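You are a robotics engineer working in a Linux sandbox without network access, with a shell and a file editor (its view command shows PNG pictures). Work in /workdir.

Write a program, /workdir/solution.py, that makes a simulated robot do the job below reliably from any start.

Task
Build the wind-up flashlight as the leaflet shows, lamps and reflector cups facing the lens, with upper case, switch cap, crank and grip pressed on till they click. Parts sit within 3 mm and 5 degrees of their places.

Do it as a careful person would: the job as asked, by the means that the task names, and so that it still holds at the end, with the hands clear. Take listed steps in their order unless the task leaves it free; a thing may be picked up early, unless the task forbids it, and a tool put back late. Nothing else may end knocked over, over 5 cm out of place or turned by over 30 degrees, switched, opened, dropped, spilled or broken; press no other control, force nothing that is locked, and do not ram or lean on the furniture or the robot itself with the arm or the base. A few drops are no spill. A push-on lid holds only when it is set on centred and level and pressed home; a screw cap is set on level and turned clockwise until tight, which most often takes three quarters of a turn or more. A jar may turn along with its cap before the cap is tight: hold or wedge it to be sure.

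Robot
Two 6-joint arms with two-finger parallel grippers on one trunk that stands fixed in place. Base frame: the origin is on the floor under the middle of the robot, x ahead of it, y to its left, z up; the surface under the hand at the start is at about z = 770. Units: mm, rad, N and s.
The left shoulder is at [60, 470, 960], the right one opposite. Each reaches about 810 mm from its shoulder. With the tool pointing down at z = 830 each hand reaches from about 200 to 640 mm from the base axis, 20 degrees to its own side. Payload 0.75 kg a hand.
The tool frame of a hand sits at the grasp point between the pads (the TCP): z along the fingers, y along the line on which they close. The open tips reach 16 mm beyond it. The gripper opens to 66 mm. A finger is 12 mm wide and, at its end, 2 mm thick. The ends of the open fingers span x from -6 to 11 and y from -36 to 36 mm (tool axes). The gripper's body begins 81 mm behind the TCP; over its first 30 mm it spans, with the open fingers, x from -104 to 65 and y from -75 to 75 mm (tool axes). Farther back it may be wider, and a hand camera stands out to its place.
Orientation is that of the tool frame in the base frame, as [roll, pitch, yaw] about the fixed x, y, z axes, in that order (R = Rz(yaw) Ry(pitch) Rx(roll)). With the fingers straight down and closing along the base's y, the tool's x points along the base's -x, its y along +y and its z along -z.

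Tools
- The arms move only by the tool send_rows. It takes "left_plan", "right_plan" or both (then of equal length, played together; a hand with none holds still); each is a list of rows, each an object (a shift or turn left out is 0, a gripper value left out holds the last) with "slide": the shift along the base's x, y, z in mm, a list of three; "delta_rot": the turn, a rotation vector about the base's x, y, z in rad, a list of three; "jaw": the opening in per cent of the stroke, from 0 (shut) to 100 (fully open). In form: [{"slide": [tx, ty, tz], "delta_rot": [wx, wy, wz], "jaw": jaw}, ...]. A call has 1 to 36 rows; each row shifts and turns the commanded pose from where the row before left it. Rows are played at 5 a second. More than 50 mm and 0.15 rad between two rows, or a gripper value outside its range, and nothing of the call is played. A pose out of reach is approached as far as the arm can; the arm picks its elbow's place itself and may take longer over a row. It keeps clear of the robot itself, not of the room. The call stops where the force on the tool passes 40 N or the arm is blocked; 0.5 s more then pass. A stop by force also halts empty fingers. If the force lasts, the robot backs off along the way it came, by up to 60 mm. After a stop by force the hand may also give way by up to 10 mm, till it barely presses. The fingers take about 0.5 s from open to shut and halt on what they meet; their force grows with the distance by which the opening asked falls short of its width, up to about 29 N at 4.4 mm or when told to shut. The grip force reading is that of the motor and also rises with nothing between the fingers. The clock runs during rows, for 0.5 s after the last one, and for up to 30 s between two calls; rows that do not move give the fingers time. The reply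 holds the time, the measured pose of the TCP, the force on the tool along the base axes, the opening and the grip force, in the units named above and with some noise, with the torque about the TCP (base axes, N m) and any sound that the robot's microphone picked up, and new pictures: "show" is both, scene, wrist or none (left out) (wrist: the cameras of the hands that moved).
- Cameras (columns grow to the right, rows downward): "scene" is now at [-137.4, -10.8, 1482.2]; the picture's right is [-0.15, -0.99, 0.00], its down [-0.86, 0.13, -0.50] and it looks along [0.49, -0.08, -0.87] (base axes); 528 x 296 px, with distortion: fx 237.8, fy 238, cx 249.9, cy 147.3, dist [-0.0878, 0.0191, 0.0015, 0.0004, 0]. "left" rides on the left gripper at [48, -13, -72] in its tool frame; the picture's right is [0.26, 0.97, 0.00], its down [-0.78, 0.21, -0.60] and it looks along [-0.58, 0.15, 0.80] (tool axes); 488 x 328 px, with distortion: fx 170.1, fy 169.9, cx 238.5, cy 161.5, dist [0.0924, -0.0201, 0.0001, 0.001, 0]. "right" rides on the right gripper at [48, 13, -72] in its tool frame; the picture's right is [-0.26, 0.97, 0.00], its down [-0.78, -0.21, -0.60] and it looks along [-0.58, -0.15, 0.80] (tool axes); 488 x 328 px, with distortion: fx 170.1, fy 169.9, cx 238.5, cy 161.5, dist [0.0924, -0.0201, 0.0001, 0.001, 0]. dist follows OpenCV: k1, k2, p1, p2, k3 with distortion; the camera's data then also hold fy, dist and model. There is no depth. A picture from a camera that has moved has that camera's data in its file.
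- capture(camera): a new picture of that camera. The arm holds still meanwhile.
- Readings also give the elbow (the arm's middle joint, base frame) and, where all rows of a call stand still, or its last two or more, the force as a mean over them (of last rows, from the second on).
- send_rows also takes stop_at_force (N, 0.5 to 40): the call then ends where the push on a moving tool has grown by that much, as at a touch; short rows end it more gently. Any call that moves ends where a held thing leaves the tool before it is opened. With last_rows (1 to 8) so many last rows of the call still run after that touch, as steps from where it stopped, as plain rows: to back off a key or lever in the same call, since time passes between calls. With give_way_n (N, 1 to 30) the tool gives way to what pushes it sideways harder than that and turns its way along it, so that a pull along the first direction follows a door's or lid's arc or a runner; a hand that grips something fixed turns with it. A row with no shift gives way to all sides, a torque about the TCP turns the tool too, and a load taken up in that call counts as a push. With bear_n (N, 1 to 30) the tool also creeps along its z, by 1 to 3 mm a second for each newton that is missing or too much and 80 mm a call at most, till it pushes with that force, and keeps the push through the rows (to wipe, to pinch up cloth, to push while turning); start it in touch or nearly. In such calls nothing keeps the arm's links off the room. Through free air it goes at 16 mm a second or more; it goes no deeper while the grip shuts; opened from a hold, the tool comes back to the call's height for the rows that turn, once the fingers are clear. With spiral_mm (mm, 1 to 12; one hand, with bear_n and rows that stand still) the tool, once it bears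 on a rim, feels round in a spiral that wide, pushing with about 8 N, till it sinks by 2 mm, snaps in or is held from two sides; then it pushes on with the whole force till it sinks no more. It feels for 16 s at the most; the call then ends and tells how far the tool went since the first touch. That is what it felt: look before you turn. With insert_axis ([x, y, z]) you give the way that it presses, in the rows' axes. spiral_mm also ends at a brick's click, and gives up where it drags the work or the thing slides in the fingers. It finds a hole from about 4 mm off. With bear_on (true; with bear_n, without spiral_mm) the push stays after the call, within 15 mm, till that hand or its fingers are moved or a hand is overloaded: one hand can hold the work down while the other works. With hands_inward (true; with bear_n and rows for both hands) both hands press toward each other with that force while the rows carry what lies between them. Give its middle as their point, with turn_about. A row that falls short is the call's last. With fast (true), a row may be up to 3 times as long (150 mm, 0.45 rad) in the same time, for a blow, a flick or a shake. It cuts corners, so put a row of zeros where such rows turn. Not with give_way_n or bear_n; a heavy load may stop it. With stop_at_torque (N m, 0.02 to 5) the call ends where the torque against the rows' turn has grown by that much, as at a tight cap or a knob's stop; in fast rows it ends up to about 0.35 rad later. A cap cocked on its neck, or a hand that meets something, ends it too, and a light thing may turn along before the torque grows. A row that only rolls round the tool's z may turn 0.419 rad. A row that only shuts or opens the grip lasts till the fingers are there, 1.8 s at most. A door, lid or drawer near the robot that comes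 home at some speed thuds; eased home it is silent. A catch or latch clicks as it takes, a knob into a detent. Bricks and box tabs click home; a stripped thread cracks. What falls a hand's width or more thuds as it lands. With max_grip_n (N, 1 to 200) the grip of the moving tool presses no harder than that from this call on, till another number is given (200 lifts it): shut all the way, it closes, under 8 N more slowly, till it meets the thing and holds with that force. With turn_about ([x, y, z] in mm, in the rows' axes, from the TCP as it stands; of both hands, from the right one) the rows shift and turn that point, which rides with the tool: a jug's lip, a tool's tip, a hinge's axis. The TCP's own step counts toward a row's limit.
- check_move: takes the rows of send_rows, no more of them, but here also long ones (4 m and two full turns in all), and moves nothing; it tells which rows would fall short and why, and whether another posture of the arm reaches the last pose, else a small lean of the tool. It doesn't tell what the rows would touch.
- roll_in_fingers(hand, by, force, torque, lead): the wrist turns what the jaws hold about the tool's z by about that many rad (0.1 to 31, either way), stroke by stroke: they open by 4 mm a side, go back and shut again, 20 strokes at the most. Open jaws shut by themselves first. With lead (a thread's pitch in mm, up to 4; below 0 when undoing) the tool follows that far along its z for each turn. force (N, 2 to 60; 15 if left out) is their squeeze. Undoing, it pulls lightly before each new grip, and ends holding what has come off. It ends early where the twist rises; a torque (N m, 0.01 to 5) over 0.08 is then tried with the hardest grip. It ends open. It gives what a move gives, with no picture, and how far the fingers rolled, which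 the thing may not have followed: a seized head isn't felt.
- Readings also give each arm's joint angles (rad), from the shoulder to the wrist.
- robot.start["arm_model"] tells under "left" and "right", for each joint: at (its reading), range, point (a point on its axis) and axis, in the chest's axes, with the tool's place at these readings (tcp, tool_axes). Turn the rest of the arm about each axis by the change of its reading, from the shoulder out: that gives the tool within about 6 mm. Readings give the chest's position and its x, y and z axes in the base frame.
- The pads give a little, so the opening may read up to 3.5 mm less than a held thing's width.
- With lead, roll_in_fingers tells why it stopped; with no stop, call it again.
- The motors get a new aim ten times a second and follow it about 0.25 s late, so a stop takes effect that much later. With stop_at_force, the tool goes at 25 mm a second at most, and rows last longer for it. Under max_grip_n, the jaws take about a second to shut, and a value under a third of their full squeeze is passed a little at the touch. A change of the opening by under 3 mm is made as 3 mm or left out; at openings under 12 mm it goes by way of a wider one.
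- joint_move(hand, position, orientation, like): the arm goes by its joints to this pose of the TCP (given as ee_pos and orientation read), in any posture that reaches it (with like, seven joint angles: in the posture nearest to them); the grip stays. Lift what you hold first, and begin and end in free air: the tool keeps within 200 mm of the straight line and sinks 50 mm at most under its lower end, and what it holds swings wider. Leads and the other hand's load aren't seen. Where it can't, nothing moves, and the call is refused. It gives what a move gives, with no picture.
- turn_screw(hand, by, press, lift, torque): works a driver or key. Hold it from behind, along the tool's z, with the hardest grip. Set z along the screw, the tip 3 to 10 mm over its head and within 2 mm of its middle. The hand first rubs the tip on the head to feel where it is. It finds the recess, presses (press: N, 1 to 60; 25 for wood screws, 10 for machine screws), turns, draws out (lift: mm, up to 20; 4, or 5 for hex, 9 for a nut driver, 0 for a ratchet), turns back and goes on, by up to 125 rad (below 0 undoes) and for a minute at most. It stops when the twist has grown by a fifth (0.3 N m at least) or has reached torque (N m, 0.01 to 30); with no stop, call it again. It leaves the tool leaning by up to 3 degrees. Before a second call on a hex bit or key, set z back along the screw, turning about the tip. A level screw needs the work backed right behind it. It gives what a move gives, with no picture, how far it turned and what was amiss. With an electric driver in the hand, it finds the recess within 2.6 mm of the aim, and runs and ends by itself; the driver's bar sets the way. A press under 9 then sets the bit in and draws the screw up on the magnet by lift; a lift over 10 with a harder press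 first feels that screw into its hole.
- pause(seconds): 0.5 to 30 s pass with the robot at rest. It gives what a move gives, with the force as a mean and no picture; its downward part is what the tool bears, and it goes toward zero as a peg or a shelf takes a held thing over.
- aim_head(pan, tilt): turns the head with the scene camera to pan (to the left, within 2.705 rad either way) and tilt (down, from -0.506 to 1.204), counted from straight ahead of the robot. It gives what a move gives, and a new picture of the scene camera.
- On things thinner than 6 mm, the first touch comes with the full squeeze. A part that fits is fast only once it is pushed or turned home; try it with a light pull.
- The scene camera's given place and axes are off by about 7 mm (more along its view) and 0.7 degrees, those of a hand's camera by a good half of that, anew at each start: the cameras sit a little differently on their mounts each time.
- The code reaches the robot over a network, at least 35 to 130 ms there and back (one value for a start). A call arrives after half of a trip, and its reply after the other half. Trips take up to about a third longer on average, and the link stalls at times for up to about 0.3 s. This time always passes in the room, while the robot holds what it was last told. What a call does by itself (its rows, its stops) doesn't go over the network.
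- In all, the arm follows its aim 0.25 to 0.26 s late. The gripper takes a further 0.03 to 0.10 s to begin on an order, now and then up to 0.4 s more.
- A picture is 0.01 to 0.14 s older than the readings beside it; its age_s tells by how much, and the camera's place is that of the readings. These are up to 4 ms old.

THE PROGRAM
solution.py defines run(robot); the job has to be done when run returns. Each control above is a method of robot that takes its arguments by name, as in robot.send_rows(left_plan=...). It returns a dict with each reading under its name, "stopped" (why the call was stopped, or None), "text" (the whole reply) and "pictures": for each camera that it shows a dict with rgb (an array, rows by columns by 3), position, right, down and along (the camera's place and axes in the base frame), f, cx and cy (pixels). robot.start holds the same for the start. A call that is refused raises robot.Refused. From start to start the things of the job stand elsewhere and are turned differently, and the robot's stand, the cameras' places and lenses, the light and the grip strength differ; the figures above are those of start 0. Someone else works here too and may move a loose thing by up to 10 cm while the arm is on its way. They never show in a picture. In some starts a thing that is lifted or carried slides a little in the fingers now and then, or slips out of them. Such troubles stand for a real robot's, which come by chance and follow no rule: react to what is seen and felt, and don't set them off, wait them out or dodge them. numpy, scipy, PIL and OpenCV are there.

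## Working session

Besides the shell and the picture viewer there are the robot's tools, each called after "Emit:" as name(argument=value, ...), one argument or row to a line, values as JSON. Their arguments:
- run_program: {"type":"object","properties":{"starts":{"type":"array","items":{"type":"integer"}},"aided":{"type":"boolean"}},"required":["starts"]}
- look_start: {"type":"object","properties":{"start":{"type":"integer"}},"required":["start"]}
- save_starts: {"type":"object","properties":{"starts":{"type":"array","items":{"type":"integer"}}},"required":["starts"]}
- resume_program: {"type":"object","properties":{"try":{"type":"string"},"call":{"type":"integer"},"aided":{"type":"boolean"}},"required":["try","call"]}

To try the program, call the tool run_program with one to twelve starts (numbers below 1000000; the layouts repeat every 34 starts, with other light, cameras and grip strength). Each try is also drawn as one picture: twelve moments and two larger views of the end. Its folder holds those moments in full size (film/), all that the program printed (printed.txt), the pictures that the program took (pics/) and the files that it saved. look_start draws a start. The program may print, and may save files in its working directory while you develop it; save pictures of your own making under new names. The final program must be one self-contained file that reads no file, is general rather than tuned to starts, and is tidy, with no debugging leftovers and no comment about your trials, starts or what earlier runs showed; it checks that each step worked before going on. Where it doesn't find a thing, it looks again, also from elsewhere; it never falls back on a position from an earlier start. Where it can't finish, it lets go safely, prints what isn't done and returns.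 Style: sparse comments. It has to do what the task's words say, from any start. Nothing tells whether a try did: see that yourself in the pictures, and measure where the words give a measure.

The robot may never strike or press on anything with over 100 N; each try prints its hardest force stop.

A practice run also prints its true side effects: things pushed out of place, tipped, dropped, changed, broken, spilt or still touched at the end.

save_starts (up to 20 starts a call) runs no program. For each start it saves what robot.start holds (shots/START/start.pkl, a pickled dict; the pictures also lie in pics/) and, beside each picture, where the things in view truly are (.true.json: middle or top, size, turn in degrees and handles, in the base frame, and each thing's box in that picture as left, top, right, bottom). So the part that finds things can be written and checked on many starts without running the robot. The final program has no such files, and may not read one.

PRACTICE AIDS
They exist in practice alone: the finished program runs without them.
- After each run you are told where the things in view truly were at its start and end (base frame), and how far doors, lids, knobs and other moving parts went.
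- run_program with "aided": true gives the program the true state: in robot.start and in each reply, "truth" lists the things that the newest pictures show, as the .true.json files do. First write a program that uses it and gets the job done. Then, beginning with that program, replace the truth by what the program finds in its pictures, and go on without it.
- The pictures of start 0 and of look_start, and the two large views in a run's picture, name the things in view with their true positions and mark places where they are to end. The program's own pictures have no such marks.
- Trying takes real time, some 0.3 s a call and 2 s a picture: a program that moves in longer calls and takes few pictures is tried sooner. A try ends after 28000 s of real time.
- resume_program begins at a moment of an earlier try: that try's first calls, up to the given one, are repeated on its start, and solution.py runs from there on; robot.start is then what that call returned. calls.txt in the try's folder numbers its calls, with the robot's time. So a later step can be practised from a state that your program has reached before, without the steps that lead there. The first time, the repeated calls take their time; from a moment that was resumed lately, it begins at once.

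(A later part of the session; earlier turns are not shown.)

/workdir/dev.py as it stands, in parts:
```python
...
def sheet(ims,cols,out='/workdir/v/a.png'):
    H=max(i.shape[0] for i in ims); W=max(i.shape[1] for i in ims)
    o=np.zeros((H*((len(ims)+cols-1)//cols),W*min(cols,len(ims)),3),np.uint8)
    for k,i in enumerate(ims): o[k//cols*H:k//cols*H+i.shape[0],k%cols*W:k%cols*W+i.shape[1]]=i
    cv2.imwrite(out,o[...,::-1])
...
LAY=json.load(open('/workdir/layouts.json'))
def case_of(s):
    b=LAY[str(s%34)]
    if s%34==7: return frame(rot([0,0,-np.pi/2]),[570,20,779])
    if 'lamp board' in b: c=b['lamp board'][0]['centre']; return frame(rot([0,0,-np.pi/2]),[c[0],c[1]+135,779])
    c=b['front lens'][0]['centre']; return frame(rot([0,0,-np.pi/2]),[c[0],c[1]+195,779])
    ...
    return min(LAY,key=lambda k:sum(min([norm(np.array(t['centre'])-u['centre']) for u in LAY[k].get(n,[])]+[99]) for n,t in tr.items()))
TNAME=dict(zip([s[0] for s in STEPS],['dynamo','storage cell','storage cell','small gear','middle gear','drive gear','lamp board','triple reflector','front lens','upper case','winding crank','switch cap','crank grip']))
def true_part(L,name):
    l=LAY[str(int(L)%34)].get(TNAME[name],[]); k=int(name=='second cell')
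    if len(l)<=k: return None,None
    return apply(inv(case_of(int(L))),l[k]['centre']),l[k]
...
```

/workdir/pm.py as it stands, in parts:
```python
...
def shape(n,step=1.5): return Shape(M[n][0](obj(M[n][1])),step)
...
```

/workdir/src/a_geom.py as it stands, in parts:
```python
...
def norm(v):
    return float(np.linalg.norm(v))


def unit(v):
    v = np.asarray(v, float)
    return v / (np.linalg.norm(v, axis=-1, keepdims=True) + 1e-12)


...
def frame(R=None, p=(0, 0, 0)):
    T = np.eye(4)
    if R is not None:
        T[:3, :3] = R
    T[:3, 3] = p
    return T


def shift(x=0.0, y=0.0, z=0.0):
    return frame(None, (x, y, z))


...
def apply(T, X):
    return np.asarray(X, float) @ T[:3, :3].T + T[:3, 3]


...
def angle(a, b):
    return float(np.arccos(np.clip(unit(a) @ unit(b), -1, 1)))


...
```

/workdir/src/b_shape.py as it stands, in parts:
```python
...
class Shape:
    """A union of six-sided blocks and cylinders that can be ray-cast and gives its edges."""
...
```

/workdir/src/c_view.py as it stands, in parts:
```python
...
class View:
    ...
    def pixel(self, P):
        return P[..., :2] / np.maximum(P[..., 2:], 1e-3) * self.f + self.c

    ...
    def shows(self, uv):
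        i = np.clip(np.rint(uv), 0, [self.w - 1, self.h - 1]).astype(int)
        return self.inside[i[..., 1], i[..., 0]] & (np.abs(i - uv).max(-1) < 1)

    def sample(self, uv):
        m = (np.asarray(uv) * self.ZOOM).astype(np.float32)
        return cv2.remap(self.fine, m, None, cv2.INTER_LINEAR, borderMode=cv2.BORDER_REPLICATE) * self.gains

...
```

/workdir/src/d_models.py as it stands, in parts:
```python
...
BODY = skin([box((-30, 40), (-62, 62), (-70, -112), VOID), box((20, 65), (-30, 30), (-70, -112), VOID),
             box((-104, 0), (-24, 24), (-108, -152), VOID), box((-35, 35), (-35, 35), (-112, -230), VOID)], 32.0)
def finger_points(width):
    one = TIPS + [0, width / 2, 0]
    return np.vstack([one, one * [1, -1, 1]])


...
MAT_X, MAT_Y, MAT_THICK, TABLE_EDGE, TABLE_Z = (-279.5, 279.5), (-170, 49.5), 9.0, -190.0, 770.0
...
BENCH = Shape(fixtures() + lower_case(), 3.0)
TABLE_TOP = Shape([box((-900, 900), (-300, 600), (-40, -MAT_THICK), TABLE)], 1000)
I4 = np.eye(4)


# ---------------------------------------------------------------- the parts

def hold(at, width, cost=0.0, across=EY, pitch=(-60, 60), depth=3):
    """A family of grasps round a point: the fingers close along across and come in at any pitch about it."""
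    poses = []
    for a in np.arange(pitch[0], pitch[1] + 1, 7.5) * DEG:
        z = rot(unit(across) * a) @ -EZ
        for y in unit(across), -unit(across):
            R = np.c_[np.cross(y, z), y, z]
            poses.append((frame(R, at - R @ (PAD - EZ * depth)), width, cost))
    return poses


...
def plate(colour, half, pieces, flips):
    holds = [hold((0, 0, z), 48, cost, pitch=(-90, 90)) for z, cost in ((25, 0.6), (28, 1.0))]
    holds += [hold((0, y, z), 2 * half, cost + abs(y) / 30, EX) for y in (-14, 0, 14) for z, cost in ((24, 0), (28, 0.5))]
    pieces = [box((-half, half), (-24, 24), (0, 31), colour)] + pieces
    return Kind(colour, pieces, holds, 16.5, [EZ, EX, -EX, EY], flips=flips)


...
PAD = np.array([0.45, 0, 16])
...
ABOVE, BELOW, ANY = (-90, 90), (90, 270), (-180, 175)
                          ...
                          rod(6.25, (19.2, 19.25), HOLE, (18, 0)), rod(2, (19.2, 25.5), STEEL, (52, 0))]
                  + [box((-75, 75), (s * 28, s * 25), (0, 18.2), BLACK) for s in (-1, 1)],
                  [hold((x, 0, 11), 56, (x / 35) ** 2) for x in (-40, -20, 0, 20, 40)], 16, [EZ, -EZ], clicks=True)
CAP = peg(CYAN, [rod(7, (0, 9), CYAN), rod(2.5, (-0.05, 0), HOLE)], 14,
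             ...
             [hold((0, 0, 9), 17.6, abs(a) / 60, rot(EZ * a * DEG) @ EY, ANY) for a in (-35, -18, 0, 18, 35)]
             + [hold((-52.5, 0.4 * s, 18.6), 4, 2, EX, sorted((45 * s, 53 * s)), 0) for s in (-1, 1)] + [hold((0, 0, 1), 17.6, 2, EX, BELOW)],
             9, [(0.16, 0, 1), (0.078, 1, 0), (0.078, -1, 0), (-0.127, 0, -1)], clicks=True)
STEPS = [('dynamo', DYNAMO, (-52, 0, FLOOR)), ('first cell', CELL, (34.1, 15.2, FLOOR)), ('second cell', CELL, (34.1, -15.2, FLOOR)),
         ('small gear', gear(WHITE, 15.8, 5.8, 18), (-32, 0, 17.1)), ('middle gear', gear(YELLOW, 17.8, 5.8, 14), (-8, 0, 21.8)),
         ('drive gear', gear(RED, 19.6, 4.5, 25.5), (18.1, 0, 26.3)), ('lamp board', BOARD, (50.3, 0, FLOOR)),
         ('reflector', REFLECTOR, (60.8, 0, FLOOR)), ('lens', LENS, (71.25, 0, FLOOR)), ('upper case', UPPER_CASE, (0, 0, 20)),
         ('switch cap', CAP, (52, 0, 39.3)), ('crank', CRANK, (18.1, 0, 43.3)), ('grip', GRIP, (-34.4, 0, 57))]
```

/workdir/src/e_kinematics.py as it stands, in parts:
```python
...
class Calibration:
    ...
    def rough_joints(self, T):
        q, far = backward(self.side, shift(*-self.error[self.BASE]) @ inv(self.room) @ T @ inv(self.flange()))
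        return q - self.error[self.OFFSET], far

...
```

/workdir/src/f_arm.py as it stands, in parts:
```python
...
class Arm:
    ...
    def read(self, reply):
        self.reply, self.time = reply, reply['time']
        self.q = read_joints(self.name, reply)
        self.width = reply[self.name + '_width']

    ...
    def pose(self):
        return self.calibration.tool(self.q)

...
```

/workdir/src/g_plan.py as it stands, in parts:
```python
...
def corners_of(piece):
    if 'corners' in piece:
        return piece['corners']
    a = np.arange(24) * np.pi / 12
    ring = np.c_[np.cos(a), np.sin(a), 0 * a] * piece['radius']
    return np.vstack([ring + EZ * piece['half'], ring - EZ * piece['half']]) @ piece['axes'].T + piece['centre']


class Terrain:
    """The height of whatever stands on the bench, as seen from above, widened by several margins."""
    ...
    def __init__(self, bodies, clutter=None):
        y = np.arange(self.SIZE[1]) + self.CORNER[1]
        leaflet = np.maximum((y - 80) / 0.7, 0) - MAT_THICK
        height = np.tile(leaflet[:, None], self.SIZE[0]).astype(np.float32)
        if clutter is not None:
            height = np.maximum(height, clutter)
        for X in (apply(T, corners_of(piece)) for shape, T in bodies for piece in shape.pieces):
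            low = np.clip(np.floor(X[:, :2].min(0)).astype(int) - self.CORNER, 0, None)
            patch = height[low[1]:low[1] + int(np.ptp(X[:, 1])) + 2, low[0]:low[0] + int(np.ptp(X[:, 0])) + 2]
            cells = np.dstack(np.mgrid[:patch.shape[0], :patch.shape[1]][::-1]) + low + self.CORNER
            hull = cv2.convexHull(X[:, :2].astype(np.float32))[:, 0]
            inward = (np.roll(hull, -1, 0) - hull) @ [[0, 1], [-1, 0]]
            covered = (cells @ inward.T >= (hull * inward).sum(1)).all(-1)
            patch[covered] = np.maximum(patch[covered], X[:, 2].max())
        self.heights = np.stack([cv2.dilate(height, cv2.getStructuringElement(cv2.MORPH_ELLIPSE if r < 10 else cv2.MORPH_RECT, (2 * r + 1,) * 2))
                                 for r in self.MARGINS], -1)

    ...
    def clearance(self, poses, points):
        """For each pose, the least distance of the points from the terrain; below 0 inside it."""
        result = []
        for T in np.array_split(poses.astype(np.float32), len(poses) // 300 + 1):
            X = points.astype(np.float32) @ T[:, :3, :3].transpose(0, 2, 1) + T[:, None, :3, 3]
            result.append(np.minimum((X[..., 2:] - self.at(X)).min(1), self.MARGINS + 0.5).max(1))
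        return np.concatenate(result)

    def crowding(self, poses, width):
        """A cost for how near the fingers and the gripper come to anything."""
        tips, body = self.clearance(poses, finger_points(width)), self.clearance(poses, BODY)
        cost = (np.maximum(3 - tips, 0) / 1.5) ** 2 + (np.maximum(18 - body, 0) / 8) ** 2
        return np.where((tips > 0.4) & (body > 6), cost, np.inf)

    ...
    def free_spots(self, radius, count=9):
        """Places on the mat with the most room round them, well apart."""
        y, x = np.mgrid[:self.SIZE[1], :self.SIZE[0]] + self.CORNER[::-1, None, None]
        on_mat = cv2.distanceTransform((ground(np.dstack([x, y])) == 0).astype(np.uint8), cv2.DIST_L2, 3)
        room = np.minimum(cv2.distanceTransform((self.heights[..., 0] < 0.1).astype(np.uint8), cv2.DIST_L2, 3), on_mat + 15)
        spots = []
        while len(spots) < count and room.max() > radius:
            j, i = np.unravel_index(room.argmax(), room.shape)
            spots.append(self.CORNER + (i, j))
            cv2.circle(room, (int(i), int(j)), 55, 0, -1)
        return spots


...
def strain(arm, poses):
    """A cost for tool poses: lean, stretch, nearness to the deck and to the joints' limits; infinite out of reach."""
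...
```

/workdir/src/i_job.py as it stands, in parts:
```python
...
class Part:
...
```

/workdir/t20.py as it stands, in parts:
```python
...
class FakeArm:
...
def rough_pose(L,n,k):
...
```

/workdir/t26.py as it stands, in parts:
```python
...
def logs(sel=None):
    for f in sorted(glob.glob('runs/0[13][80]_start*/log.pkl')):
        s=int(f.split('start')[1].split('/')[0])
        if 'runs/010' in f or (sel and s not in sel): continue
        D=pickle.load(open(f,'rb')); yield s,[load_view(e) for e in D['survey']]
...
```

```bash
cd /workdir; python - <<'E'
s=open('dev.py').read()
s=s.replace("'upper case','winding crank','switch cap','crank grip']","'upper case','switch cap','winding crank','crank grip']")
open('dev.py','w').write(s)
E
export OMP_NUM_THREADS=1; (python t20.py $(seq -s, 0 16) > /tmp/p1.txt &  python t20.py $(seq -s, 17 33) > /tmp/p2.txt; wait); cat /tmp/p1.txt /tmp/p2.txt > /tmp/plan.txt; sed -E 's/^([0-9]+) .*(refl:[^ ]+).*(swit:.*)/\1 \2 \3/' /tmp/plan.txt; cat t28.py t26.py
```

```text
0 refl:R8/8w48=12.0>R45/45w48 swit:R15/15=0.9 cran:R37/54w4=13.5>R13/23w18 grip:R23/67=5.3 4s
1 refl:R8/8w48=1.0 swit:R15/15=0.8 cran:R37/54w4=13.1>R13/23w18 grip:R22/23=4.6 3s
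2 refl:FAIL swit:R23/23=1.1 cran:R45/46w4=11.5>R22/30w18 grip:R45/45=4.2 3s
3 refl:R15/15w48=4.4 swit:L22/23=7.7 cran:R37/54w4=12.8>L17/8w18 grip:R45/45=4.2 6s
4 refl:R0/0w48=0.8 swit:R0/0=0.2 cran:R37/54w4=14.8>R6/15w18 grip:R23/67=5.3 4s
5 refl:R0/0w48=0.7 swit:R8/8=0.8 cran:R45/46w4=14.8>R2/8w18 grip:R23/67=5.9 3s
6 refl:R16/0w12=3.2^ swit:R0/0=0.2 cran:R37/54w4=13.7>R2/8w18 grip:R0/0=8.0>R38/53 6s
7 dyna:L23/23w9=1.9 firs:L45/45=5.2 smal:L30/30w12=1.5 midd:L30/30w12=2.4 driv:L38/38w9=2.3 refl:R30/60w48=7.6 uppe:L37/38=4.8 cran:R37/54w4=16.1>R36/45w18 grip:L38/53=4.3 2s
8 refl:R45/45w48=5.9 swit:R30/30=2.0 cran:R16/16w18=22.2>R37/54w4>R36/45w18 grip:R23/67=5.6 4s
9 refl:R38/38w48=3.3 swit:R45/45=14.8>L38/53 cran:R29/38w18=3.9 grip:L8/8=10.0>L38/53 6s
10 refl:R15/15w48=1.1 swit:R8/8=1.4 cran:R37/54w4=13.2>R13/23w18 grip:R38/53=4.3 5s
11 refl:R0/0w48=0.8 swit:R0/0=0.2 cran:R45/46w4=10.0>R2/8w18 grip:R38/53=4.2 3s
12 refl:R45/45w48=14.4>R15/15w48 swit:R15/15=0.8 cran:FAIL grip:R38/53=4.6 4s
13 refl:R21/23w48=4.8 swit:R23/23=1.2 cran:R37/54w4=13.1>L17/8w18 grip:R23/67=7.0 3s
14 refl:R15/15w48=15.5>R45/45w48 swit:R15/15=0.7 cran:R37/54w4=13.6>R7/15w18 grip:R25/67=8.7 5s
15 refl:R38/38w48=3.6 swit:L23/23=1.1 cran:R45/46w4=14.5>L32/23w18 grip:R38/53=4.4 2s
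16 refl:R45/45w48=4.4 swit:R0/0=0.2 cran:R37/54w4=13.0>R2/8w18 grip:R45/45=6.6 3s
17 refl:R8/8w48=11.1>R45/45w48 swit:R22/23=1.2 cran:L37/54w4=14.7>L17/8w18 grip:R12/8=13.1>R38/53 5s
18 refl:R0/0w48=0.8 swit:R0/0=0.2 cran:R37/54w4=12.7>R2/8w18 grip:R30/60=4.6 3s
19 refl:FAIL swit:R22/23=1.2 cran:R37/54w4=12.5>L17/8w18 grip:R23/67=6.0 3s
20 refl:R0/0w48=0.8 swit:R0/0=0.2 cran:R16/16w18=22.4>R37/54w4>R2/8w18 grip:R23/67=6.5 5s
21 refl:R0/0w48=0.7 swit:R0/0=0.2 cran:R16/16w18=18.4>R37/54w4>R2/8w18 grip:R0/0=8.0>R38/53 6s
22 refl:R30/60w48=11.1^ swit:R0/0=0.2 cran:R37/54w4=12.4>R2/8w18 grip:R30/60=4.6 3s
23 refl:R0/0w48=0.8 swit:R0/0=0.2 cran:R37/54w4=12.9>R6/15w18 grip:R38/53=4.4 6s
24 refl:R0/0w48=1.1 swit:R0/0=0.2 cran:R45/45w18=18.6>R38/53w4 grip:R30/60=5.5 4s
25 refl:R0/0w48=0.8 swit:R0/0=0.2 cran:R16/16w18=18.4>R37/54w4>R2/8w18 grip:R8/8=10.6>R38/53 6s
26 refl:R0/0w48=0.8 swit:R0/0=0.2 cran:R45/46w4=14.6>R2/8w18 grip:R38/53=4.2 3s
27 refl:R0/0w48=0.7 swit:R0/0=0.2 cran:R16/16w18=18.7>R37/54w4>R2/8w18 grip:R23/67=6.4 4s
28 refl:R20/8w48=4.1 swit:R15/15=0.8 cran:R37/54w4=13.1>R13/23w18 grip:R30/60=4.7 3s
29 refl:R45/45w12=11.8^ swit:L30/30=2.5 cran:L45/46w4=16.7>L39/30w18 grip:R30/60=7.7 3s
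30 refl:R15/15w48=1.1 swit:R15/15=0.7 cran:FAIL grip:L30/60=4.1 3s
31 refl:R15/15w48=1.0 swit:L8/8=0.5 cran:R45/46w4=10.7>L9/0w18 grip:R45/45=4.3 3s
32 refl:R15/30w12=4.8^ swit:R45/45=14.8>R45/45 cran:FAIL grip:R30/60=4.4 4s
33 refl:L7/8w48=0.9 swit:R8/8=4.3 cran:R45/46w4=15.0>L9/0w18 grip:R23/67=5.8 3s
from t26 import *
ORDER=['upper case','drive gear','middle gear','first cell','second cell','switch cap','small gear','crank','grip','dynamo','reflector']
K={n:k for n,k,_ in STEPS}
def dist(s,n,c):
    names=['first cell','second cell'] if 'cell' in n else [n]
    return min([norm(c-t) for t in (true_part(s,m)[0] for m in names) if t is not None]+[999])
import dev
LOG=[]; _l=dev.locate
def loc(*a):
    LOG.append(_l(*a)); return LOG[-1]
dev.locate=loc
for s,V in logs([int(x) for x in sys.argv[1].split(',')]):
    B=[(BOARD.shape,shift(135,0,0)),(LENS.shape,shift(195,0,0))]; out=[]; t0=time.time()
    for n in ORDER:
        k=K[n]; LOG.clear(); f=dev.find(k,V,B)
        if f is None: out.append(n[:3]+':NONE'); continue
        d=dist(s,n,apply(f.T,k.middle)); B.append((k.shape,f.T))
        out.append('%s:%.0f%s'%(n[:3],100*f.support,'' if d<3.5 else '(X%.0f)'%d)+''.join('[%.0f/%.0f]'%(100*g.support,100*g.score) for g in LOG if g is not f and dist(s,n,apply(g.T,k.middle))>10))
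    print(s,' '.join(out),'%.0fs'%(time.time()-t0),flush=True)
from dev import *
def logs(sel=None):
    for f in sorted(glob.glob('runs/0[13][80]_start*/log.pkl')):
        s=int(f.split('start')[1].split('/')[0])
        if 'runs/010' in f or (sel and s not in sel): continue
        D=pickle.load(open(f,'rb')); yield s,[load_view(e) for e in D['survey']]
if __name__=='__main__':
  ims=[]
  for s,V in logs():
    t0=time.time(); O=Overview(V); a=np.repeat((O.unexplained([])*255)[...,None],3,-1).astype(np.uint8)
    for n,k,_ in STEPS:
        c,t=true_part(s,n)
        if c is not None: cv2.circle(a,(int((c[0]+420)/2),int((c[1]+196)/2)),1,(255,0,0),-1)
    a=a[::-1].copy(); cv2.putText(a,str(s),(3,13),0,.45,(0,255,0)); ims.append(a)
  print(time.time()-t0); sheet(ims,4)
```

```bash
cd /workdir; grep -n -A32 "^crank" runs/019_start0/printed.txt | cut -c1-200 | head -70; cat > t33.py <<'E'
from t20 import *
for L,n in [(2,'reflector'),(19,'reflector'),(12,'crank'),(30,'crank'),(32,'crank'),(29,'lamp board'),(22,'reflector'),(0,'reflector'),(3,'switch cap')]:
    c,t=true_part(L,n); print(L,n,c,{k:t[k] for k in t if k in('yaw','tilt','size')},'case',case_of(L)[:3,3])
    for m,_,_ in STEPS:
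        d,u=true_part(L,m)
        if d is not None and m!=n and norm(d-c)<110: print('     ',m,d,u['yaw'],u['tilt'])
E
python t33.py
```

```text
158:crank right cost 10.4 w 4.0 lean 37/54 False
159-   before 0.28 -0.0,0.1,-0.0,0.2,-0.0,0.0
160-   near 0.31 -0.1,0.1,0.1,0.2,0.1,-0.1
161-   grasp miss -0.3,-0.1,0.8,-0.5,-0.7,-0.2
162-   shut w4.5 F-3,-3,2 
163-   in hand 0.38 -0.2,-0.1,0.7,0.2,-1.6,0.1
164-   lower 0.3,-0.3,12.1 1.3,0.6,10.6 0.7,0.7,10.4 0.2,0.8,10.0 0.0,0.8,10.0 -0.1,0.8,10.0
165-   inspect 0.39
166:crank left cost 0.2 w 17.6 lean 8/0 True
167-   before 0.47 -0.0,-0.4,-0.1,-0.0,-0.2,-0.6
168-   near 0.37 -0.2,-0.0,0.2,0.1,0.1,-0.1
169-   grasp miss 0.0,-0.7,-1.2,0.8,0.4,-0.1
170-   shut w17.1 F0,-2,-0 
171-   in hand 0.32 0.3,-0.4,0.1,-0.1,-1.6,-1.7
172-   in hand 0.28 0.0,-0.0,0.0,-0.0,-0.1,-0.1
173-   turn 0.1,-0.6,19.9,0.3,-0.1,-0.2
174-   lower 0.9,0.7,14.4 0.2,0.6,12.6 0.7,0.1,11.2 0.2,-0.0,9.3 0.1,-0.3,7.4 0.0,0.3,6.4 0.1,0.6,6.1 0.2,0.6,5.8 0.4,0.7,5.8
175-   push 4 0.3,0.4,6.0 w17.0 F1,1,10 
176-   push 8 0.2,0.2,5.5 w17.0 F-2,4,14 
177-   push 14 0.3,0.5,5.2 w17.0 F4,-3,23 heard: snap
178-   push 20 0.4,0.3,4.0 w17.1 F4,-3,26 
179-   push 26 -0.5,-0.1,-2.5 w17.0 F4,-3,26 
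180-   relaxed -0.3,-0.5,-2.5 w17.0 F-4,5,-0 
181-   seated 0.38 -0.4,0.3,3.7,0.3,-3.8,0.3
182-saved s11 658
183-   inspect 0.06
184-switch cap right cost 0.9 w 14 lean 15/15 True
185-   before 0.03 -0.0,0.0,0.0,0.0,0.0,0.0
186-   near 0.03 -0.0,-0.0,0.0,0.0,-0.0,-0.0
187-   grasp miss -0.0,-0.0,0.8,1.1,-0.2,0.2
188-   shut w0.0 F-2,-3,0 
189-   in hand 0.03 0.0,0.0,0.0,-0.0,-0.0,0.0
190-   in hand 0.04 -0.0,-0.0,-0.0,0.0,-0.0,-0.0
191-   turn 1.3,0.1,8.8,-0.5,0.0,-0.1
192-   lower 0.4,-0.0,6.1 0.1,0.2,4.5 -0.2,0.5,4.4 -0.9,0.7,4.3
193-   spiral -9.0,-4.2,-1.3 w0.0 F2,2,9 the right tool went since the first touch: [-5.0, 8.1, -5.4]
194-   push 4 -9.2,-4.0,-1.7 w0.0 F-8,-14,20 heard: snap
195-   push 8 -9.3,-3.5,-1.9 w0.0 F-10,-16,24 
196-   push 14 -9.2,-3.6,-2.0 w0.0 F-8,-14,28 
197-   push 20 -9.0,-3.8,-2.1 w0.0 F-6,-12,31 
198-   push 26 -8.1,-4.6,-2.1 w0.0 F-7,-13,37 
2 reflector [171.  73.  -3.] {'size': [12.0, 48.0, 31.0], 'yaw': 72.0, 'tilt': 90} case [520.  20. 779.]
      lamp board [135.   0.  15.] -90.0 0
      lens [195.   0.  15.] -90.0 0
19 reflector [248.  78.  -3.] {'size': [12.0, 48.0, 31.0], 'yaw': 37.0, 'tilt': 90} case [470.  70. 779.]
      lens [195.   0.  15.] -90.0 0
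12 crank [152.  74.   0.] {'size': [67.0, 18.0, 22.0], 'yaw': -88.0, 'tilt': 9} case [570. -80. 779.]
      lamp board [135.   0.  15.] -90.0 0
      lens [195.   0.  15.] -90.0 0
30 crank [180.  75.  -2.] {'size': [67.0, 18.0, 22.0], 'yaw': -122.0, 'tilt': 90} case [420.  70. 779.]
      lamp board [135.   0.  15.] -90.0 0
      lens [195.   0.  15.] -90.0 0
      switch cap [222.  24.   4.] 161.0 0
32 crank [254.  55.   3.] {'size': [67.0, 18.0, 22.0], 'yaw': -81.0, 'tilt': 90} case [520. -30. 779.]
      lens [195.   0.  15.] -90.0 0
29 lamp board [135.   0.  15.] {'size': [3.0, 48.0, 31.0], 'yaw': -90.0, 'tilt': 0} case [570.  70. 779.]
      lens [195.   0.  15.] -90.0 0
      crank [195. -68.   7.] -125.0 90
22 reflector [250.  76.  -3.] {'size': [12.0, 48.0, 31.0], 'yaw': -11.0, 'tilt': 90} case [470. -30. 779.]
      lens [195.   0.  15.] -90.0 0
0 reflector [248.  76.  -3.] {'size': [12.0, 48.0, 31.0], 'yaw': 14.0, 'tilt': 90} case [420.  70. 779.]
      lens [195.   0.  15.] -90.0 0
3 switch cap [63. 64. -5.] {'size': [14.0, 14.0, 9.0], 'yaw': 33.0, 'tilt': 0} case [470.  70. 779.]
      lamp board [135.   0.  15.] -90.0 0
```

```bash
cd /workdir; ls shots | tr '\n' ' '; ls shots/2 shots/2/pics; python - <<'E'
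import cv2,numpy as np,glob
ims=[]
for s in (2,19,12,30):
    f=glob.glob('shots/%d/pics/*scene.png'%s)
    if f:
        im=cv2.imread(f[0]); ims.append(cv2.resize(im[20:220,100:460],None,fx=2.2,fy=2.2,interpolation=cv2.INTER_CUBIC))
cv2.imwrite('v/a.png',np.vstack([np.hstack(ims[:2]),np.hstack(ims[2:4])]))
E
```

```text
0 1 10 11 12 13 14 15 16 17 18 19 2 20 21 22 23 24 25 26 27 28 29 3 30 31 32 33 34 35 36 37 4 5 6 68 69 7 8 9 shots/2:
pics
start.pkl

shots/2/pics:
000_left.json
000_left.png
000_left.true.json
000_right.json
000_right.png
000_right.true.json
000_scene.json
000_scene.png
000_scene.true.json
```

View /workdir/v/a.png

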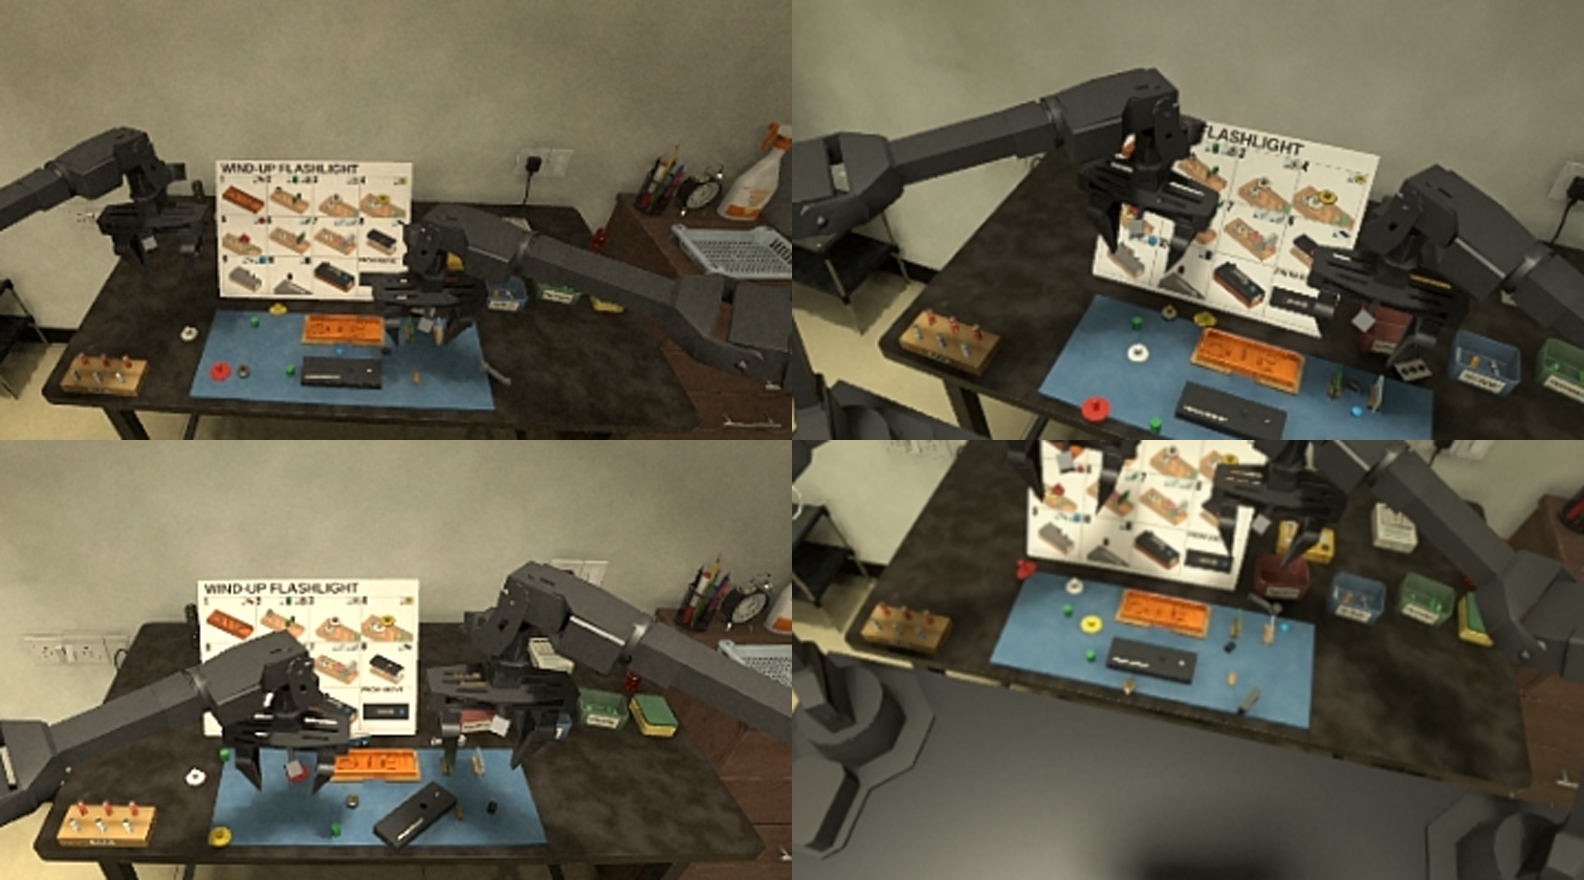

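```bash
cd /workdir; cat > t34.py <<'E'
from t26 import *
ims=[]
for s,V in logs([12,32,24,29,8,22]):
    x,y=np.meshgrid(np.arange(-420,420,1.),np.arange(20,220,1.)); X=np.dstack([x,y,0*x-9])
    best=np.zeros(x.shape); im=np.zeros(x.shape+(3,),np.uint8)
    for v in V:
        P=apply(inv(v.pose),X); uv=v.pixel(P); far=np.linalg.norm(P,axis=-1)
        w=(v.pose[2,3]+9)/far**3*(P[...,2]>20)*v.shows(uv)
        free=np.ones((v.h,v.w),np.uint8)
        for sh,T in v.bodies:
            for pc in sh.pieces: cv2.fillConvexPoly(free,cv2.convexHull(np.clip(v.pixel(apply(T,corners_of(pc))),-5000,5000).astype(np.int32)),0)
        w=w*cv2.remap(free,uv.astype(np.float32),None,cv2.INTER_NEAREST)
        m=w>best; im[m]=(255*(np.clip(v.sample(uv),0,255)/255)**.7)[m]; best[m]=w[m]
    for yy in (80,100,120): im[yy-20,::6]=(255,255,0)
    for xx in range(-400,401,100): im[::6,xx+420]=(0,255,255)
    im=im[::-1].copy(); cv2.putText(im,str(s),(3,13),0,.45,(0,255,0)); ims.append(im)
sheet(ims,2)
E
python t34.py
```

```text
(no output)
```

View /workdir/v/a.png

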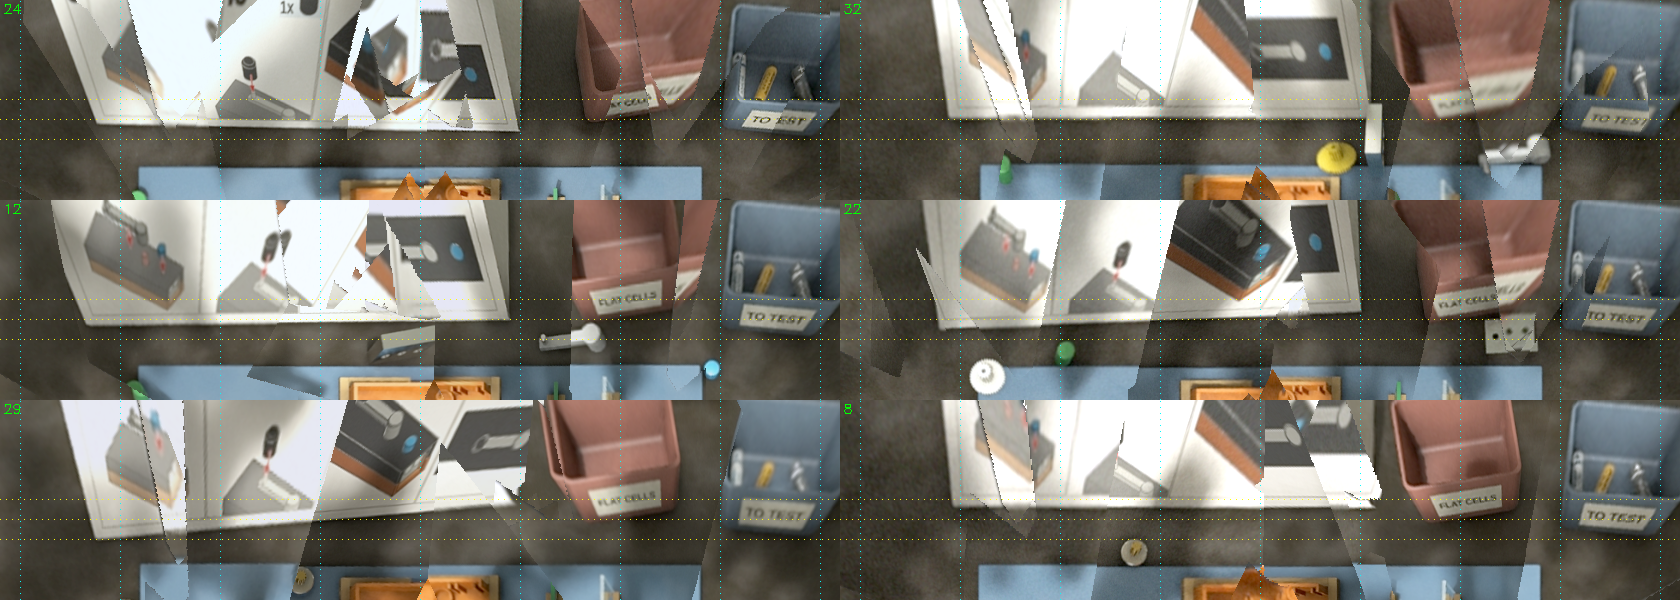

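```bash
cd /workdir; python - <<'E'
from dev import *
import collections
D=collections.defaultdict(list)
for L,b in LAY.items():
    for n,l in b.items():
        if n not in TNAME.values():
            for t in l: D[n].append(np.r_[apply(inv(case_of(int(L))),t['centre']),t.get('size',[0,0,0]),t.get('yaw',0)])
for n,a in D.items():
    a=np.array(a); print(n,len(a),a.min(0),a.max(0))
E
```

```text
dead battery 17 [-455. -122.   19.   44.   10.   10.  147.] [-410. -122.   19.   44.   10.   10.  147.]
new white battery 17 [-455. -158.   19.   44.   10.   10.  147.] [-410. -158.   19.   44.   10.   10.  147.]
flashlight leaflet 7 [-117.  182.  124.  420.  193.  265.  -91.] [-87. 206. 124. 420. 193. 265. -86.]
assembly board 33 [ -0. -60.   0. 560. 220.  18. -90.] [  0. -60.   0. 560. 220.  18. -90.]
lower case 28 [  0.   0.  17. 150.  56.  34. -90.] [  0.   0.  17. 150.  56.  34. -90.]
flat battery box 8 [205. 138.  12.  95.  75.  42. -81.] [205. 138.  12.  95.  75.  42. -81.]
battery stand 1 [-455. -140.    2.  150.   68.   22.  -90.] [-455. -140.    2.  150.   68.   22.  -90.]
test battery box 1 [350. 122.  12.  95.  75.  42. -95.] [350. 122.  12.  95.  75.  42. -95.]
```

```bash
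cd /workdir; python - <<'E'
s=open('src/d_models.py').read()
s=s.replace("""TABLE_TOP = Shape([box((-900, 900), (-300, 600), (-40, -MAT_THICK), TABLE)], 1000)
I4 = np.eye(4)
""","""TABLE_TOP = Shape([box((-900, 900), (-300, 600), (-40, -MAT_THICK), TABLE)], 1000)
I4 = np.eye(4)
BATTERY_BOX = Shape([box((-48, 48), (-38, 38), (-MAT_THICK, 35), VOID)], 1000)
KEEP_OUT = [(BATTERY_BOX, frame(rot(EZ * 9 * DEG), (205, 138, 0))), (BATTERY_BOX, frame(rot(EZ * -5 * DEG), (350, 122, 0))),
            (Shape([box((-535, -376), (-178, -102), (-MAT_THICK, 48), VOID)], 1000), I4)]
""")
s=s.replace("z = rot(unit(across) * a) @ -EZ\n","z = rot(unit(across) * a) @ -(EY if across[2] else EZ)\n")
s=s.replace("""for s in (-1, 1)] + [hold((0, 0, 1), 17.6, 2, EX, BELOW)],""","""for s in (-1, 1)]
             + [hold((0, 0, 1), 17.6, 2, EX, BELOW), hold((-20, 0, 10.6), 5.6, 0.3, EZ, ANY)],""")
s=s.replace("holds += [hold((0, y, z), 2 * half, cost + abs(y) / 30, EX) for","holds += [hold((0, y, z), 2 * half, cost + abs(y) / 30, EX, (-67.5, 67.5)) for")
open('src/d_models.py','w').write(s)
s=open('src/g_plan.py').read()
s=s.replace("""        y = np.arange(self.SIZE[1]) + self.CORNER[1]
        leaflet = np.maximum((y - 80) / 0.7, 0) - MAT_THICK
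        height = np.tile(leaflet[:, None], self.SIZE[0]).astype(np.float32)
""","""        y, x = np.mgrid[:self.SIZE[1], :self.SIZE[0]] + self.CORNER[::-1, None, None]
        leaflet = np.where(x < 130, 80 + np.clip(x + 100, 0, 200) / 25, 150)
        height = np.float32(np.maximum((y - leaflet) / 0.7, 0) - MAT_THICK)
""")
s=s.replace("for shape, T in bodies for piece in shape.pieces):","for shape, T in bodies + KEEP_OUT for piece in shape.pieces):")
open('src/g_plan.py','w').write(s)
E
export OMP_NUM_THREADS=1; (python t20.py 0,2,8,9,12,19,22 > /tmp/p1.txt &  python t20.py 20,24,29,30,32,3,14 > /tmp/p2.txt; wait); cat /tmp/p1.txt /tmp/p2.txt | sed -E 's/^([0-9]+) .*(lamp:[^ ]+ refl:[^ ]+).*(swit:.*)/\1 \2 \3/'
```

```text
0 lamp:R15/15w3=0.8 refl:R0/0w48=10.9>R45/45w48 swit:R15/15=0.9 cran:R37/54w4=13.5>R13/23w18 grip:R23/67=5.3 4s
2 lamp:R23/23w3=1.5 refl:FAIL swit:R23/23=1.1 cran:R45/46w4=11.5>R22/30w18 grip:R45/45=4.2 3s
8 lamp:R38/38w3=3.2 refl:R45/45w48=5.9 swit:R30/30=2.0 cran:R3/3w6=19.5>R37/54w4>R36/45w18 grip:R23/67=5.6 3s
9 lamp:L30/30w3=1.8 refl:R38/38w48=3.3 swit:R45/45=14.8>L38/53 cran:R29/38w18=3.9 grip:L8/8=10.0>L38/53 5s
12 lamp:R15/15w3=0.4 refl:R45/45w48=14.4>R15/15w48 swit:R15/15=0.8 cran:R36/45w18=6.3 grip:R38/53=4.6 4s
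19 lamp:R30/30w3=1.9 refl:FAIL swit:R22/23=1.2 cran:R37/54w4=12.5>L17/8w18 grip:R23/67=6.0 3s
22 lamp:R0/0w3=0.0 refl:R0/0w48=10.9>R45/45w48 swit:R0/0=0.2 cran:R37/54w4=12.4>R2/8w18 grip:R30/60=4.6 4s
20 lamp:R0/0w3=0.0 refl:R0/0w48=0.8 swit:R0/0=0.2 cran:R4/4w6=16.4>R37/54w4>R2/8w18 grip:R30/60=4.6 4s
24 lamp:R0/0w3=0.1 refl:R0/0w48=1.1 swit:R0/0=0.2 cran:R45/45w18=18.6>R38/53w4 grip:R30/60=4.2 3s
29 lamp:FAIL refl:R45/45w12=11.8^ swit:L30/30=2.5 cran:L45/46w4=16.7>L39/30w18 grip:R30/60=7.7 3s
30 lamp:R15/15w3=0.8 refl:R15/15w48=1.1 swit:R15/15=0.7 cran:R18/18w6=17.0>L37/54w4>L9/0w18 grip:L30/60=4.1 4s
32 lamp:R15/15w3=0.4 refl:R15/30w12=4.8^ swit:R45/45=14.9>R45/45 cran:R3/3w6=18.2>R37/54w4>R7/15w18 grip:R30/60=4.4 4s
3 lamp:R30/30w3=1.9 refl:R15/15w48=3.0 swit:L22/23=7.7 cran:R37/54w4=12.8>L17/8w18 grip:R45/45=4.2 6s
14 lamp:R15/15w3=0.4 refl:R15/15w48=15.5>R45/45w48 swit:R15/15=0.7 cran:R37/54w4=13.6>R7/15w18 grip:R25/67=8.7 5s
```

```bash
cd /workdir; python - <<'E'
s=open('src/d_models.py').read()
s=s.replace("""    pieces = [box((-half, half), (-24, 24), (0, 31), colour)] + pieces
""","""    holds.append(hold((0, 0, 15.5), 31, 1.0, EZ, ANY))
    pieces = [box((-half, half), (-24, 24), (0, 31), colour)] + pieces
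""")
open('src/d_models.py','w').write(s)
E
cat > t35.py <<'E'
from t20 import *
L=29; B=case_of(L); arms=[FakeArm(-1,B),FakeArm(1,B)]; P=[Part(*s) for s in STEPS]
for p in P: p.pose=rough_pose(L,p.name,p.kind)
for p in P[:6]: p.pose=p.seat
p=P[6]; print([(o.name,o.centre) for o in P[7:] if o.pose is not None])
ter=Terrain([(BENCH,I4)]+[(o.kind.shape,o.pose) for o in P if o is not p and o.pose is not None]); k=p.kind
for g,G in enumerate(k.grasps):
    row=[]
    for T in (p.pose,p.seat,shift(z=9)@p.seat):
        S=(T@G)[None]
        row.append((arms[0].calibration.rough_joints(S)[1][0],arms[1].calibration.rough_joints(S)[1][0],ter.clearance(S,finger_points(k.widths[g]+2.5))[0],ter.clearance(S,BODY)[0]))
    if row[1][1]<606 and S[0,2,2]<-.3: print(k.widths[g],'lean %.0f'%(angle(G[:3,2],-EZ)/DEG),apply(G,PAD),'camup' if G[2,0]>0 else 'camdown',np.array(row).round(0).ravel())
E
OMP_NUM_THREADS=1 python t35.py; OMP_NUM_THREADS=1 python t20.py 2,19 | sed -E 's/^([0-9]+) .*(lamp:[^ ]+ refl:[^ ]+).*(swit:.*)/\1 \2 \3/'
```

```text
[('reflector', array([ 137. , -150. ,   15.5])), ('lens', array([195. ,   0. ,  15.5])), ('upper case', array([ -48.  , -131.  ,   12.75])), ('switch cap', array([  86.  , -120.  ,    4.53])), ('crank', array([195. , -68. ,   6.9])), ('grip', array([265.  , -32.  ,   7.26]))]
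48.0 lean 53 [-2.38  0.   23.17] camup [871. 562.   6.  16. 804. 602.   3.   9. 804. 602.   8.  14.]
48.0 lean 53 [-2.38  0.   23.17] camdown [867. 564.  10.  14. 800. 605.   3.  15. 800. 604.   8.  20.]
48.0 lean 60 [-2.6  0.  23.5] camup [884. 558.   6.   4. 816. 596.   3. -10. 816. 595.   8.  -1.]
48.0 lean 60 [-2.6  0.  23.5] camdown [881. 559.   6.   7. 813. 597.   3.   4. 813. 597.   8.  13.]
48.0 lean 67 [-2.77  0.   23.85] camup [896. 556.   6. -16. 828. 593.   3. -30. 827. 592.   8. -21.]
48.0 lean 67 [-2.77  0.   23.85] camdown [893. 556.   6.  -3. 825. 593.   3.   1. 824. 592.   8.   4.]
48.0 lean 53 [-2.38  0.   26.17] camup [871. 562.   8.  19. 804. 602.   6.  12. 803. 602.  10.  14.]
48.0 lean 53 [-2.38  0.   26.17] camdown [867. 564.  13.  14. 800. 604.   6.  18. 800. 604.  10.  20.]
48.0 lean 60 [-2.6  0.  26.5] camup [884. 558.   6.   6. 816. 596.   6.  -7. 816. 595.  10.   2.]
48.0 lean 60 [-2.6  0.  26.5] camdown [880. 559.   6.  10. 813. 597.   6.   7. 813. 597.  10.  14.]
48.0 lean 67 [-2.77  0.   26.85] camup [895. 556.   6. -13. 827. 592.   6. -27. 827. 591.  10. -18.]
48.0 lean 67 [-2.77  0.   26.85] camdown [892. 556.   6.   0. 824. 593.   6.   4. 824. 592.  10.   4.]
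3.0 lean 45 [  0.   -11.88  21.88] camup [636. 531.  10.  14. 566. 598.   2.  20. 566. 598.   6.  20.]
3.0 lean 45 [  0.   -11.88  21.88] camdown [639. 535.  10.  20. 570. 601.   3.  20. 570. 601.   6.  20.]
3.0 lean 53 [  0.   -11.62  22.17] camup [627. 521.  10.   4. 556. 589.   2.   6. 556. 588.   6.   8.]
3.0 lean 53 [  0.   -11.62  22.17] camdown [629. 523.  10.   6. 559. 591.   2.   8. 559. 591.   6.  17.]
3.0 lean 60 [  0.  -11.4  22.5] camup [621. 513.  10.   0. 549. 582.   2.   0. 549. 581.   6.   6.]
3.0 lean 60 [  0.  -11.4  22.5] camdown [622. 515.  10.  -0. 551. 584.   2.  -6. 550. 583.   6.   3.]
3.0 lean 67 [  0.   -11.23  22.85] camup [618. 510.   8. -33. 546. 579.   2. -23. 545. 578.   6. -14.]
3.0 lean 67 [  0.   -11.23  22.85] camdown [618. 510.  10. -19. 546. 579.   2. -12. 545. 578.   6.  -3.]
3.0 lean 45 [  0.   -11.88  25.88] camup [636. 531.  14.  14. 566. 598.   4.  20. 566. 598.   8.  20.]
3.0 lean 45 [  0.   -11.88  25.88] camdown [639. 535.  14.  20. 570. 601.   4.  20. 570. 601.   8.  20.]
3.0 lean 53 [  0.   -11.62  26.17] camup [627. 520.  14.   8. 556. 589.   4.   6. 556. 588.   8.  12.]
3.0 lean 53 [  0.   -11.62  26.17] camdown [629. 523.  14.   9. 559. 591.   4.  12. 559. 591.   8.  20.]
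3.0 lean 60 [  0.  -11.4  26.5] camup [621. 513.  14.   0. 549. 582.   2.   2. 548. 581.   8.   6.]
3.0 lean 60 [  0.  -11.4  26.5] camdown [622. 515.  14.   4. 551. 583.   3.  -2. 550. 583.   8.   7.]
3.0 lean 67 [  0.   -11.23  26.85] camup [617. 509.  12. -29. 545. 578.   2. -19. 544. 577.   8. -10.]
3.0 lean 67 [  0.   -11.23  26.85] camdown [618. 510.  14. -15. 546. 579.   3.  -8. 545. 578.   8.   1.]
3.0 lean 53 [ 0.    2.38 22.17] camup [634. 530.  10.   2. 565. 597.   1.   4. 564. 596.   6.   8.]
3.0 lean 53 [ 0.    2.38 22.17] camdown [637. 532.  10.  14. 567. 599.   2.   8. 567. 599.   6.  17.]
3.0 lean 60 [ 0.   2.6 22.5] camup [628. 522.  10. -37. 557. 590.  -0.  -2. 557. 589.   6.   2.]
3.0 lean 60 [ 0.   2.6 22.5] camdown [630. 524.  10.   2. 559. 591.   2.   4. 559. 591.   6.   8.]
3.0 lean 67 [ 0.    2.77 22.85] camup [625. 518.   8. -57. 554. 586.  -2. -23. 552. 585.   4. -14.]
3.0 lean 67 [ 0.    2.77 22.85] camdown [625. 519.  10.  -4. 554. 587.   0. -12. 553. 586.   6.  -3.]
3.0 lean 53 [ 0.    2.38 26.17] camup [634. 529.  14.   2. 565. 596.   4.   4. 564. 596.   6.  12.]
3.0 lean 53 [ 0.    2.38 26.17] camdown [636. 532.  14.  18. 567. 599.   4.  12. 567. 599.   7.  20.]
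3.0 lean 60 [ 0.   2.6 26.5] camup [628. 522.  14. -33. 557. 589.   3.   2. 556. 589.   6.   2.]
3.0 lean 60 [ 0.   2.6 26.5] camdown [629. 523.  14.   4. 559. 591.   4.   8. 558. 591.   6.   8.]
3.0 lean 67 [ 0.    2.77 26.85] camup [624. 517.  12. -53. 553. 586.   2. -19. 552. 585.   6. -10.]
3.0 lean 67 [ 0.    2.77 26.85] camdown [625. 518.  14.   0. 554. 586.   4.  -8. 553. 585.   6.   1.]
3.0 lean 53 [ 0.   16.38 22.17] camup [642. 539.  10. -16. 573. 605.   0.   0. 573. 604.   4.   8.]
3.0 lean 60 [ 0.  16.6 22.5] camup [635. 531.  10.  -6. 566. 598.  -1. -22. 565. 597.   4. -13.]
3.0 lean 60 [ 0.  16.6 22.5] camdown [637. 533.  10.   8. 567. 599.  -1.   8. 567. 599.   4.  13.]
3.0 lean 67 [ 0.   16.77 22.85] camup [632. 527.   8. -26. 562. 594.  -7. -42. 560. 593.   2. -33.]
3.0 lean 67 [ 0.   16.77 22.85] camdown [633. 527.  10.  -4. 562. 594.  -4.  -4. 561. 593.   4.   5.]
3.0 lean 53 [ 0.   16.38 26.17] camup [642. 538.  14. -12. 573. 604.   2.   3. 573. 604.   7.  12.]
3.0 lean 60 [ 0.  16.6 26.5] camup [635. 530.  14.  -2. 565. 597.   0. -18. 565. 597.   6.  -9.]
3.0 lean 60 [ 0.  16.6 26.5] camdown [637. 532.  14.   8. 567. 599.   2.   8. 567. 598.   7.  17.]
3.0 lean 67 [ 0.   16.77 26.85] camup [631. 526.  12. -22. 561. 593.  -3. -38. 560. 592.   6. -29.]
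3.0 lean 67 [ 0.   16.77 26.85] camdown [632. 527.  14.   0. 562. 594.   0.   0. 561. 593.   7.   8.]
2 lamp:R23/23w3=1.5 refl:R23/23w31=13.0>R45/45w48 swit:R23/23=1.1 cran:R45/46w4=11.5>R22/30w18 grip:R45/45=4.2 3s
19 lamp:R30/30w3=1.9 refl:R30/30w31=17.2>R45/45w48 swit:R22/23=1.2 cran:R37/54w4=12.5>L17/8w18 grip:R23/67=6.0 4s
```

```bash
cd /workdir; cat > t35.py <<'E'
from t20 import *
L=29; B=case_of(L); arms=[FakeArm(-1,B),FakeArm(1,B)]; P=[Part(*s) for s in STEPS]
for p in P: p.pose=rough_pose(L,p.name,p.kind)
for p in P[:6]: p.pose=p.seat
p=P[6]
ter=Terrain([(BENCH,I4)]+[(o.kind.shape,o.pose) for o in P if o is not p and o.pose is not None]); k=p.kind
for g,G in enumerate(k.grasps):
    if k.widths[g]==3 and apply(G,PAD)[1]<-5 and .75<angle(G[:3,2],-EZ)<1 and G[1,2]>0:
        for T in (p.pose,p.seat):
            S=(T@G)[None]; print(g,arms[1].calibration.rough_joints(S),strain(arms[1],S),ter.crowding(S,9))
E
OMP_NUM_THREADS=1 python t35.py
```

```text
130 (array([[ 0.87,  0.9 ,  1.2 , -0.95,  0.72, -1.63]]), array([531.23])) [1.9] [0.32]
130 (array([[ 0.96,  1.23,  0.51, -0.75,  1.02, -1.9 ]]), array([598.2])) [inf] [1.]
131 (array([[ 0.86,  0.9 ,  1.18, -0.93,  0.73,  1.48]]), array([534.69])) [1.87] [0.]
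131 (array([[ 0.95,  1.24,  0.47, -0.73,  1.04,  1.21]]), array([601.31])) [inf] [1.]
132 (array([[ 0.89,  0.9 ,  1.27, -1.23,  0.72, -1.36]]), array([520.68])) [2.65] [inf]
132 (array([[ 0.98,  1.19,  0.67, -0.96,  0.93, -1.69]]), array([588.73])) [inf] [inf]
133 (array([[ 0.89,  0.9 ,  1.25, -1.21,  0.72,  1.75]]), array([523.29])) [2.66] [inf]
133 (array([[ 0.98,  1.19,  0.64, -0.95,  0.95,  1.42]]), array([591.08])) [inf] [2.68]
168 (array([[ 0.87,  0.89,  1.2 , -0.95,  0.73, -1.64]]), array([531.17])) [1.9] [0.32]
168 (array([[ 0.96,  1.22,  0.52, -0.74,  1.03, -1.91]]), array([598.17])) [inf] [0.11]
169 (array([[ 0.86,  0.89,  1.18, -0.93,  0.73,  1.47]]), array([534.67])) [1.87] [0.]
169 (array([[ 0.95,  1.23,  0.47, -0.73,  1.04,  1.2 ]]), array([601.32])) [inf] [0.11]
170 (array([[ 0.89,  0.9 ,  1.27, -1.22,  0.72, -1.37]]), array([520.45])) [2.64] [1.43]
170 (array([[ 0.98,  1.18,  0.68, -0.96,  0.94, -1.7 ]]), array([588.55])) [inf] [inf]
171 (array([[ 0.89,  0.89,  1.25, -1.2 ,  0.72,  1.74]]), array([523.12])) [2.65] [1.24]
171 (array([[ 0.98,  1.18,  0.64, -0.94,  0.95,  1.41]]), array([590.95])) [inf] [0.75]
```

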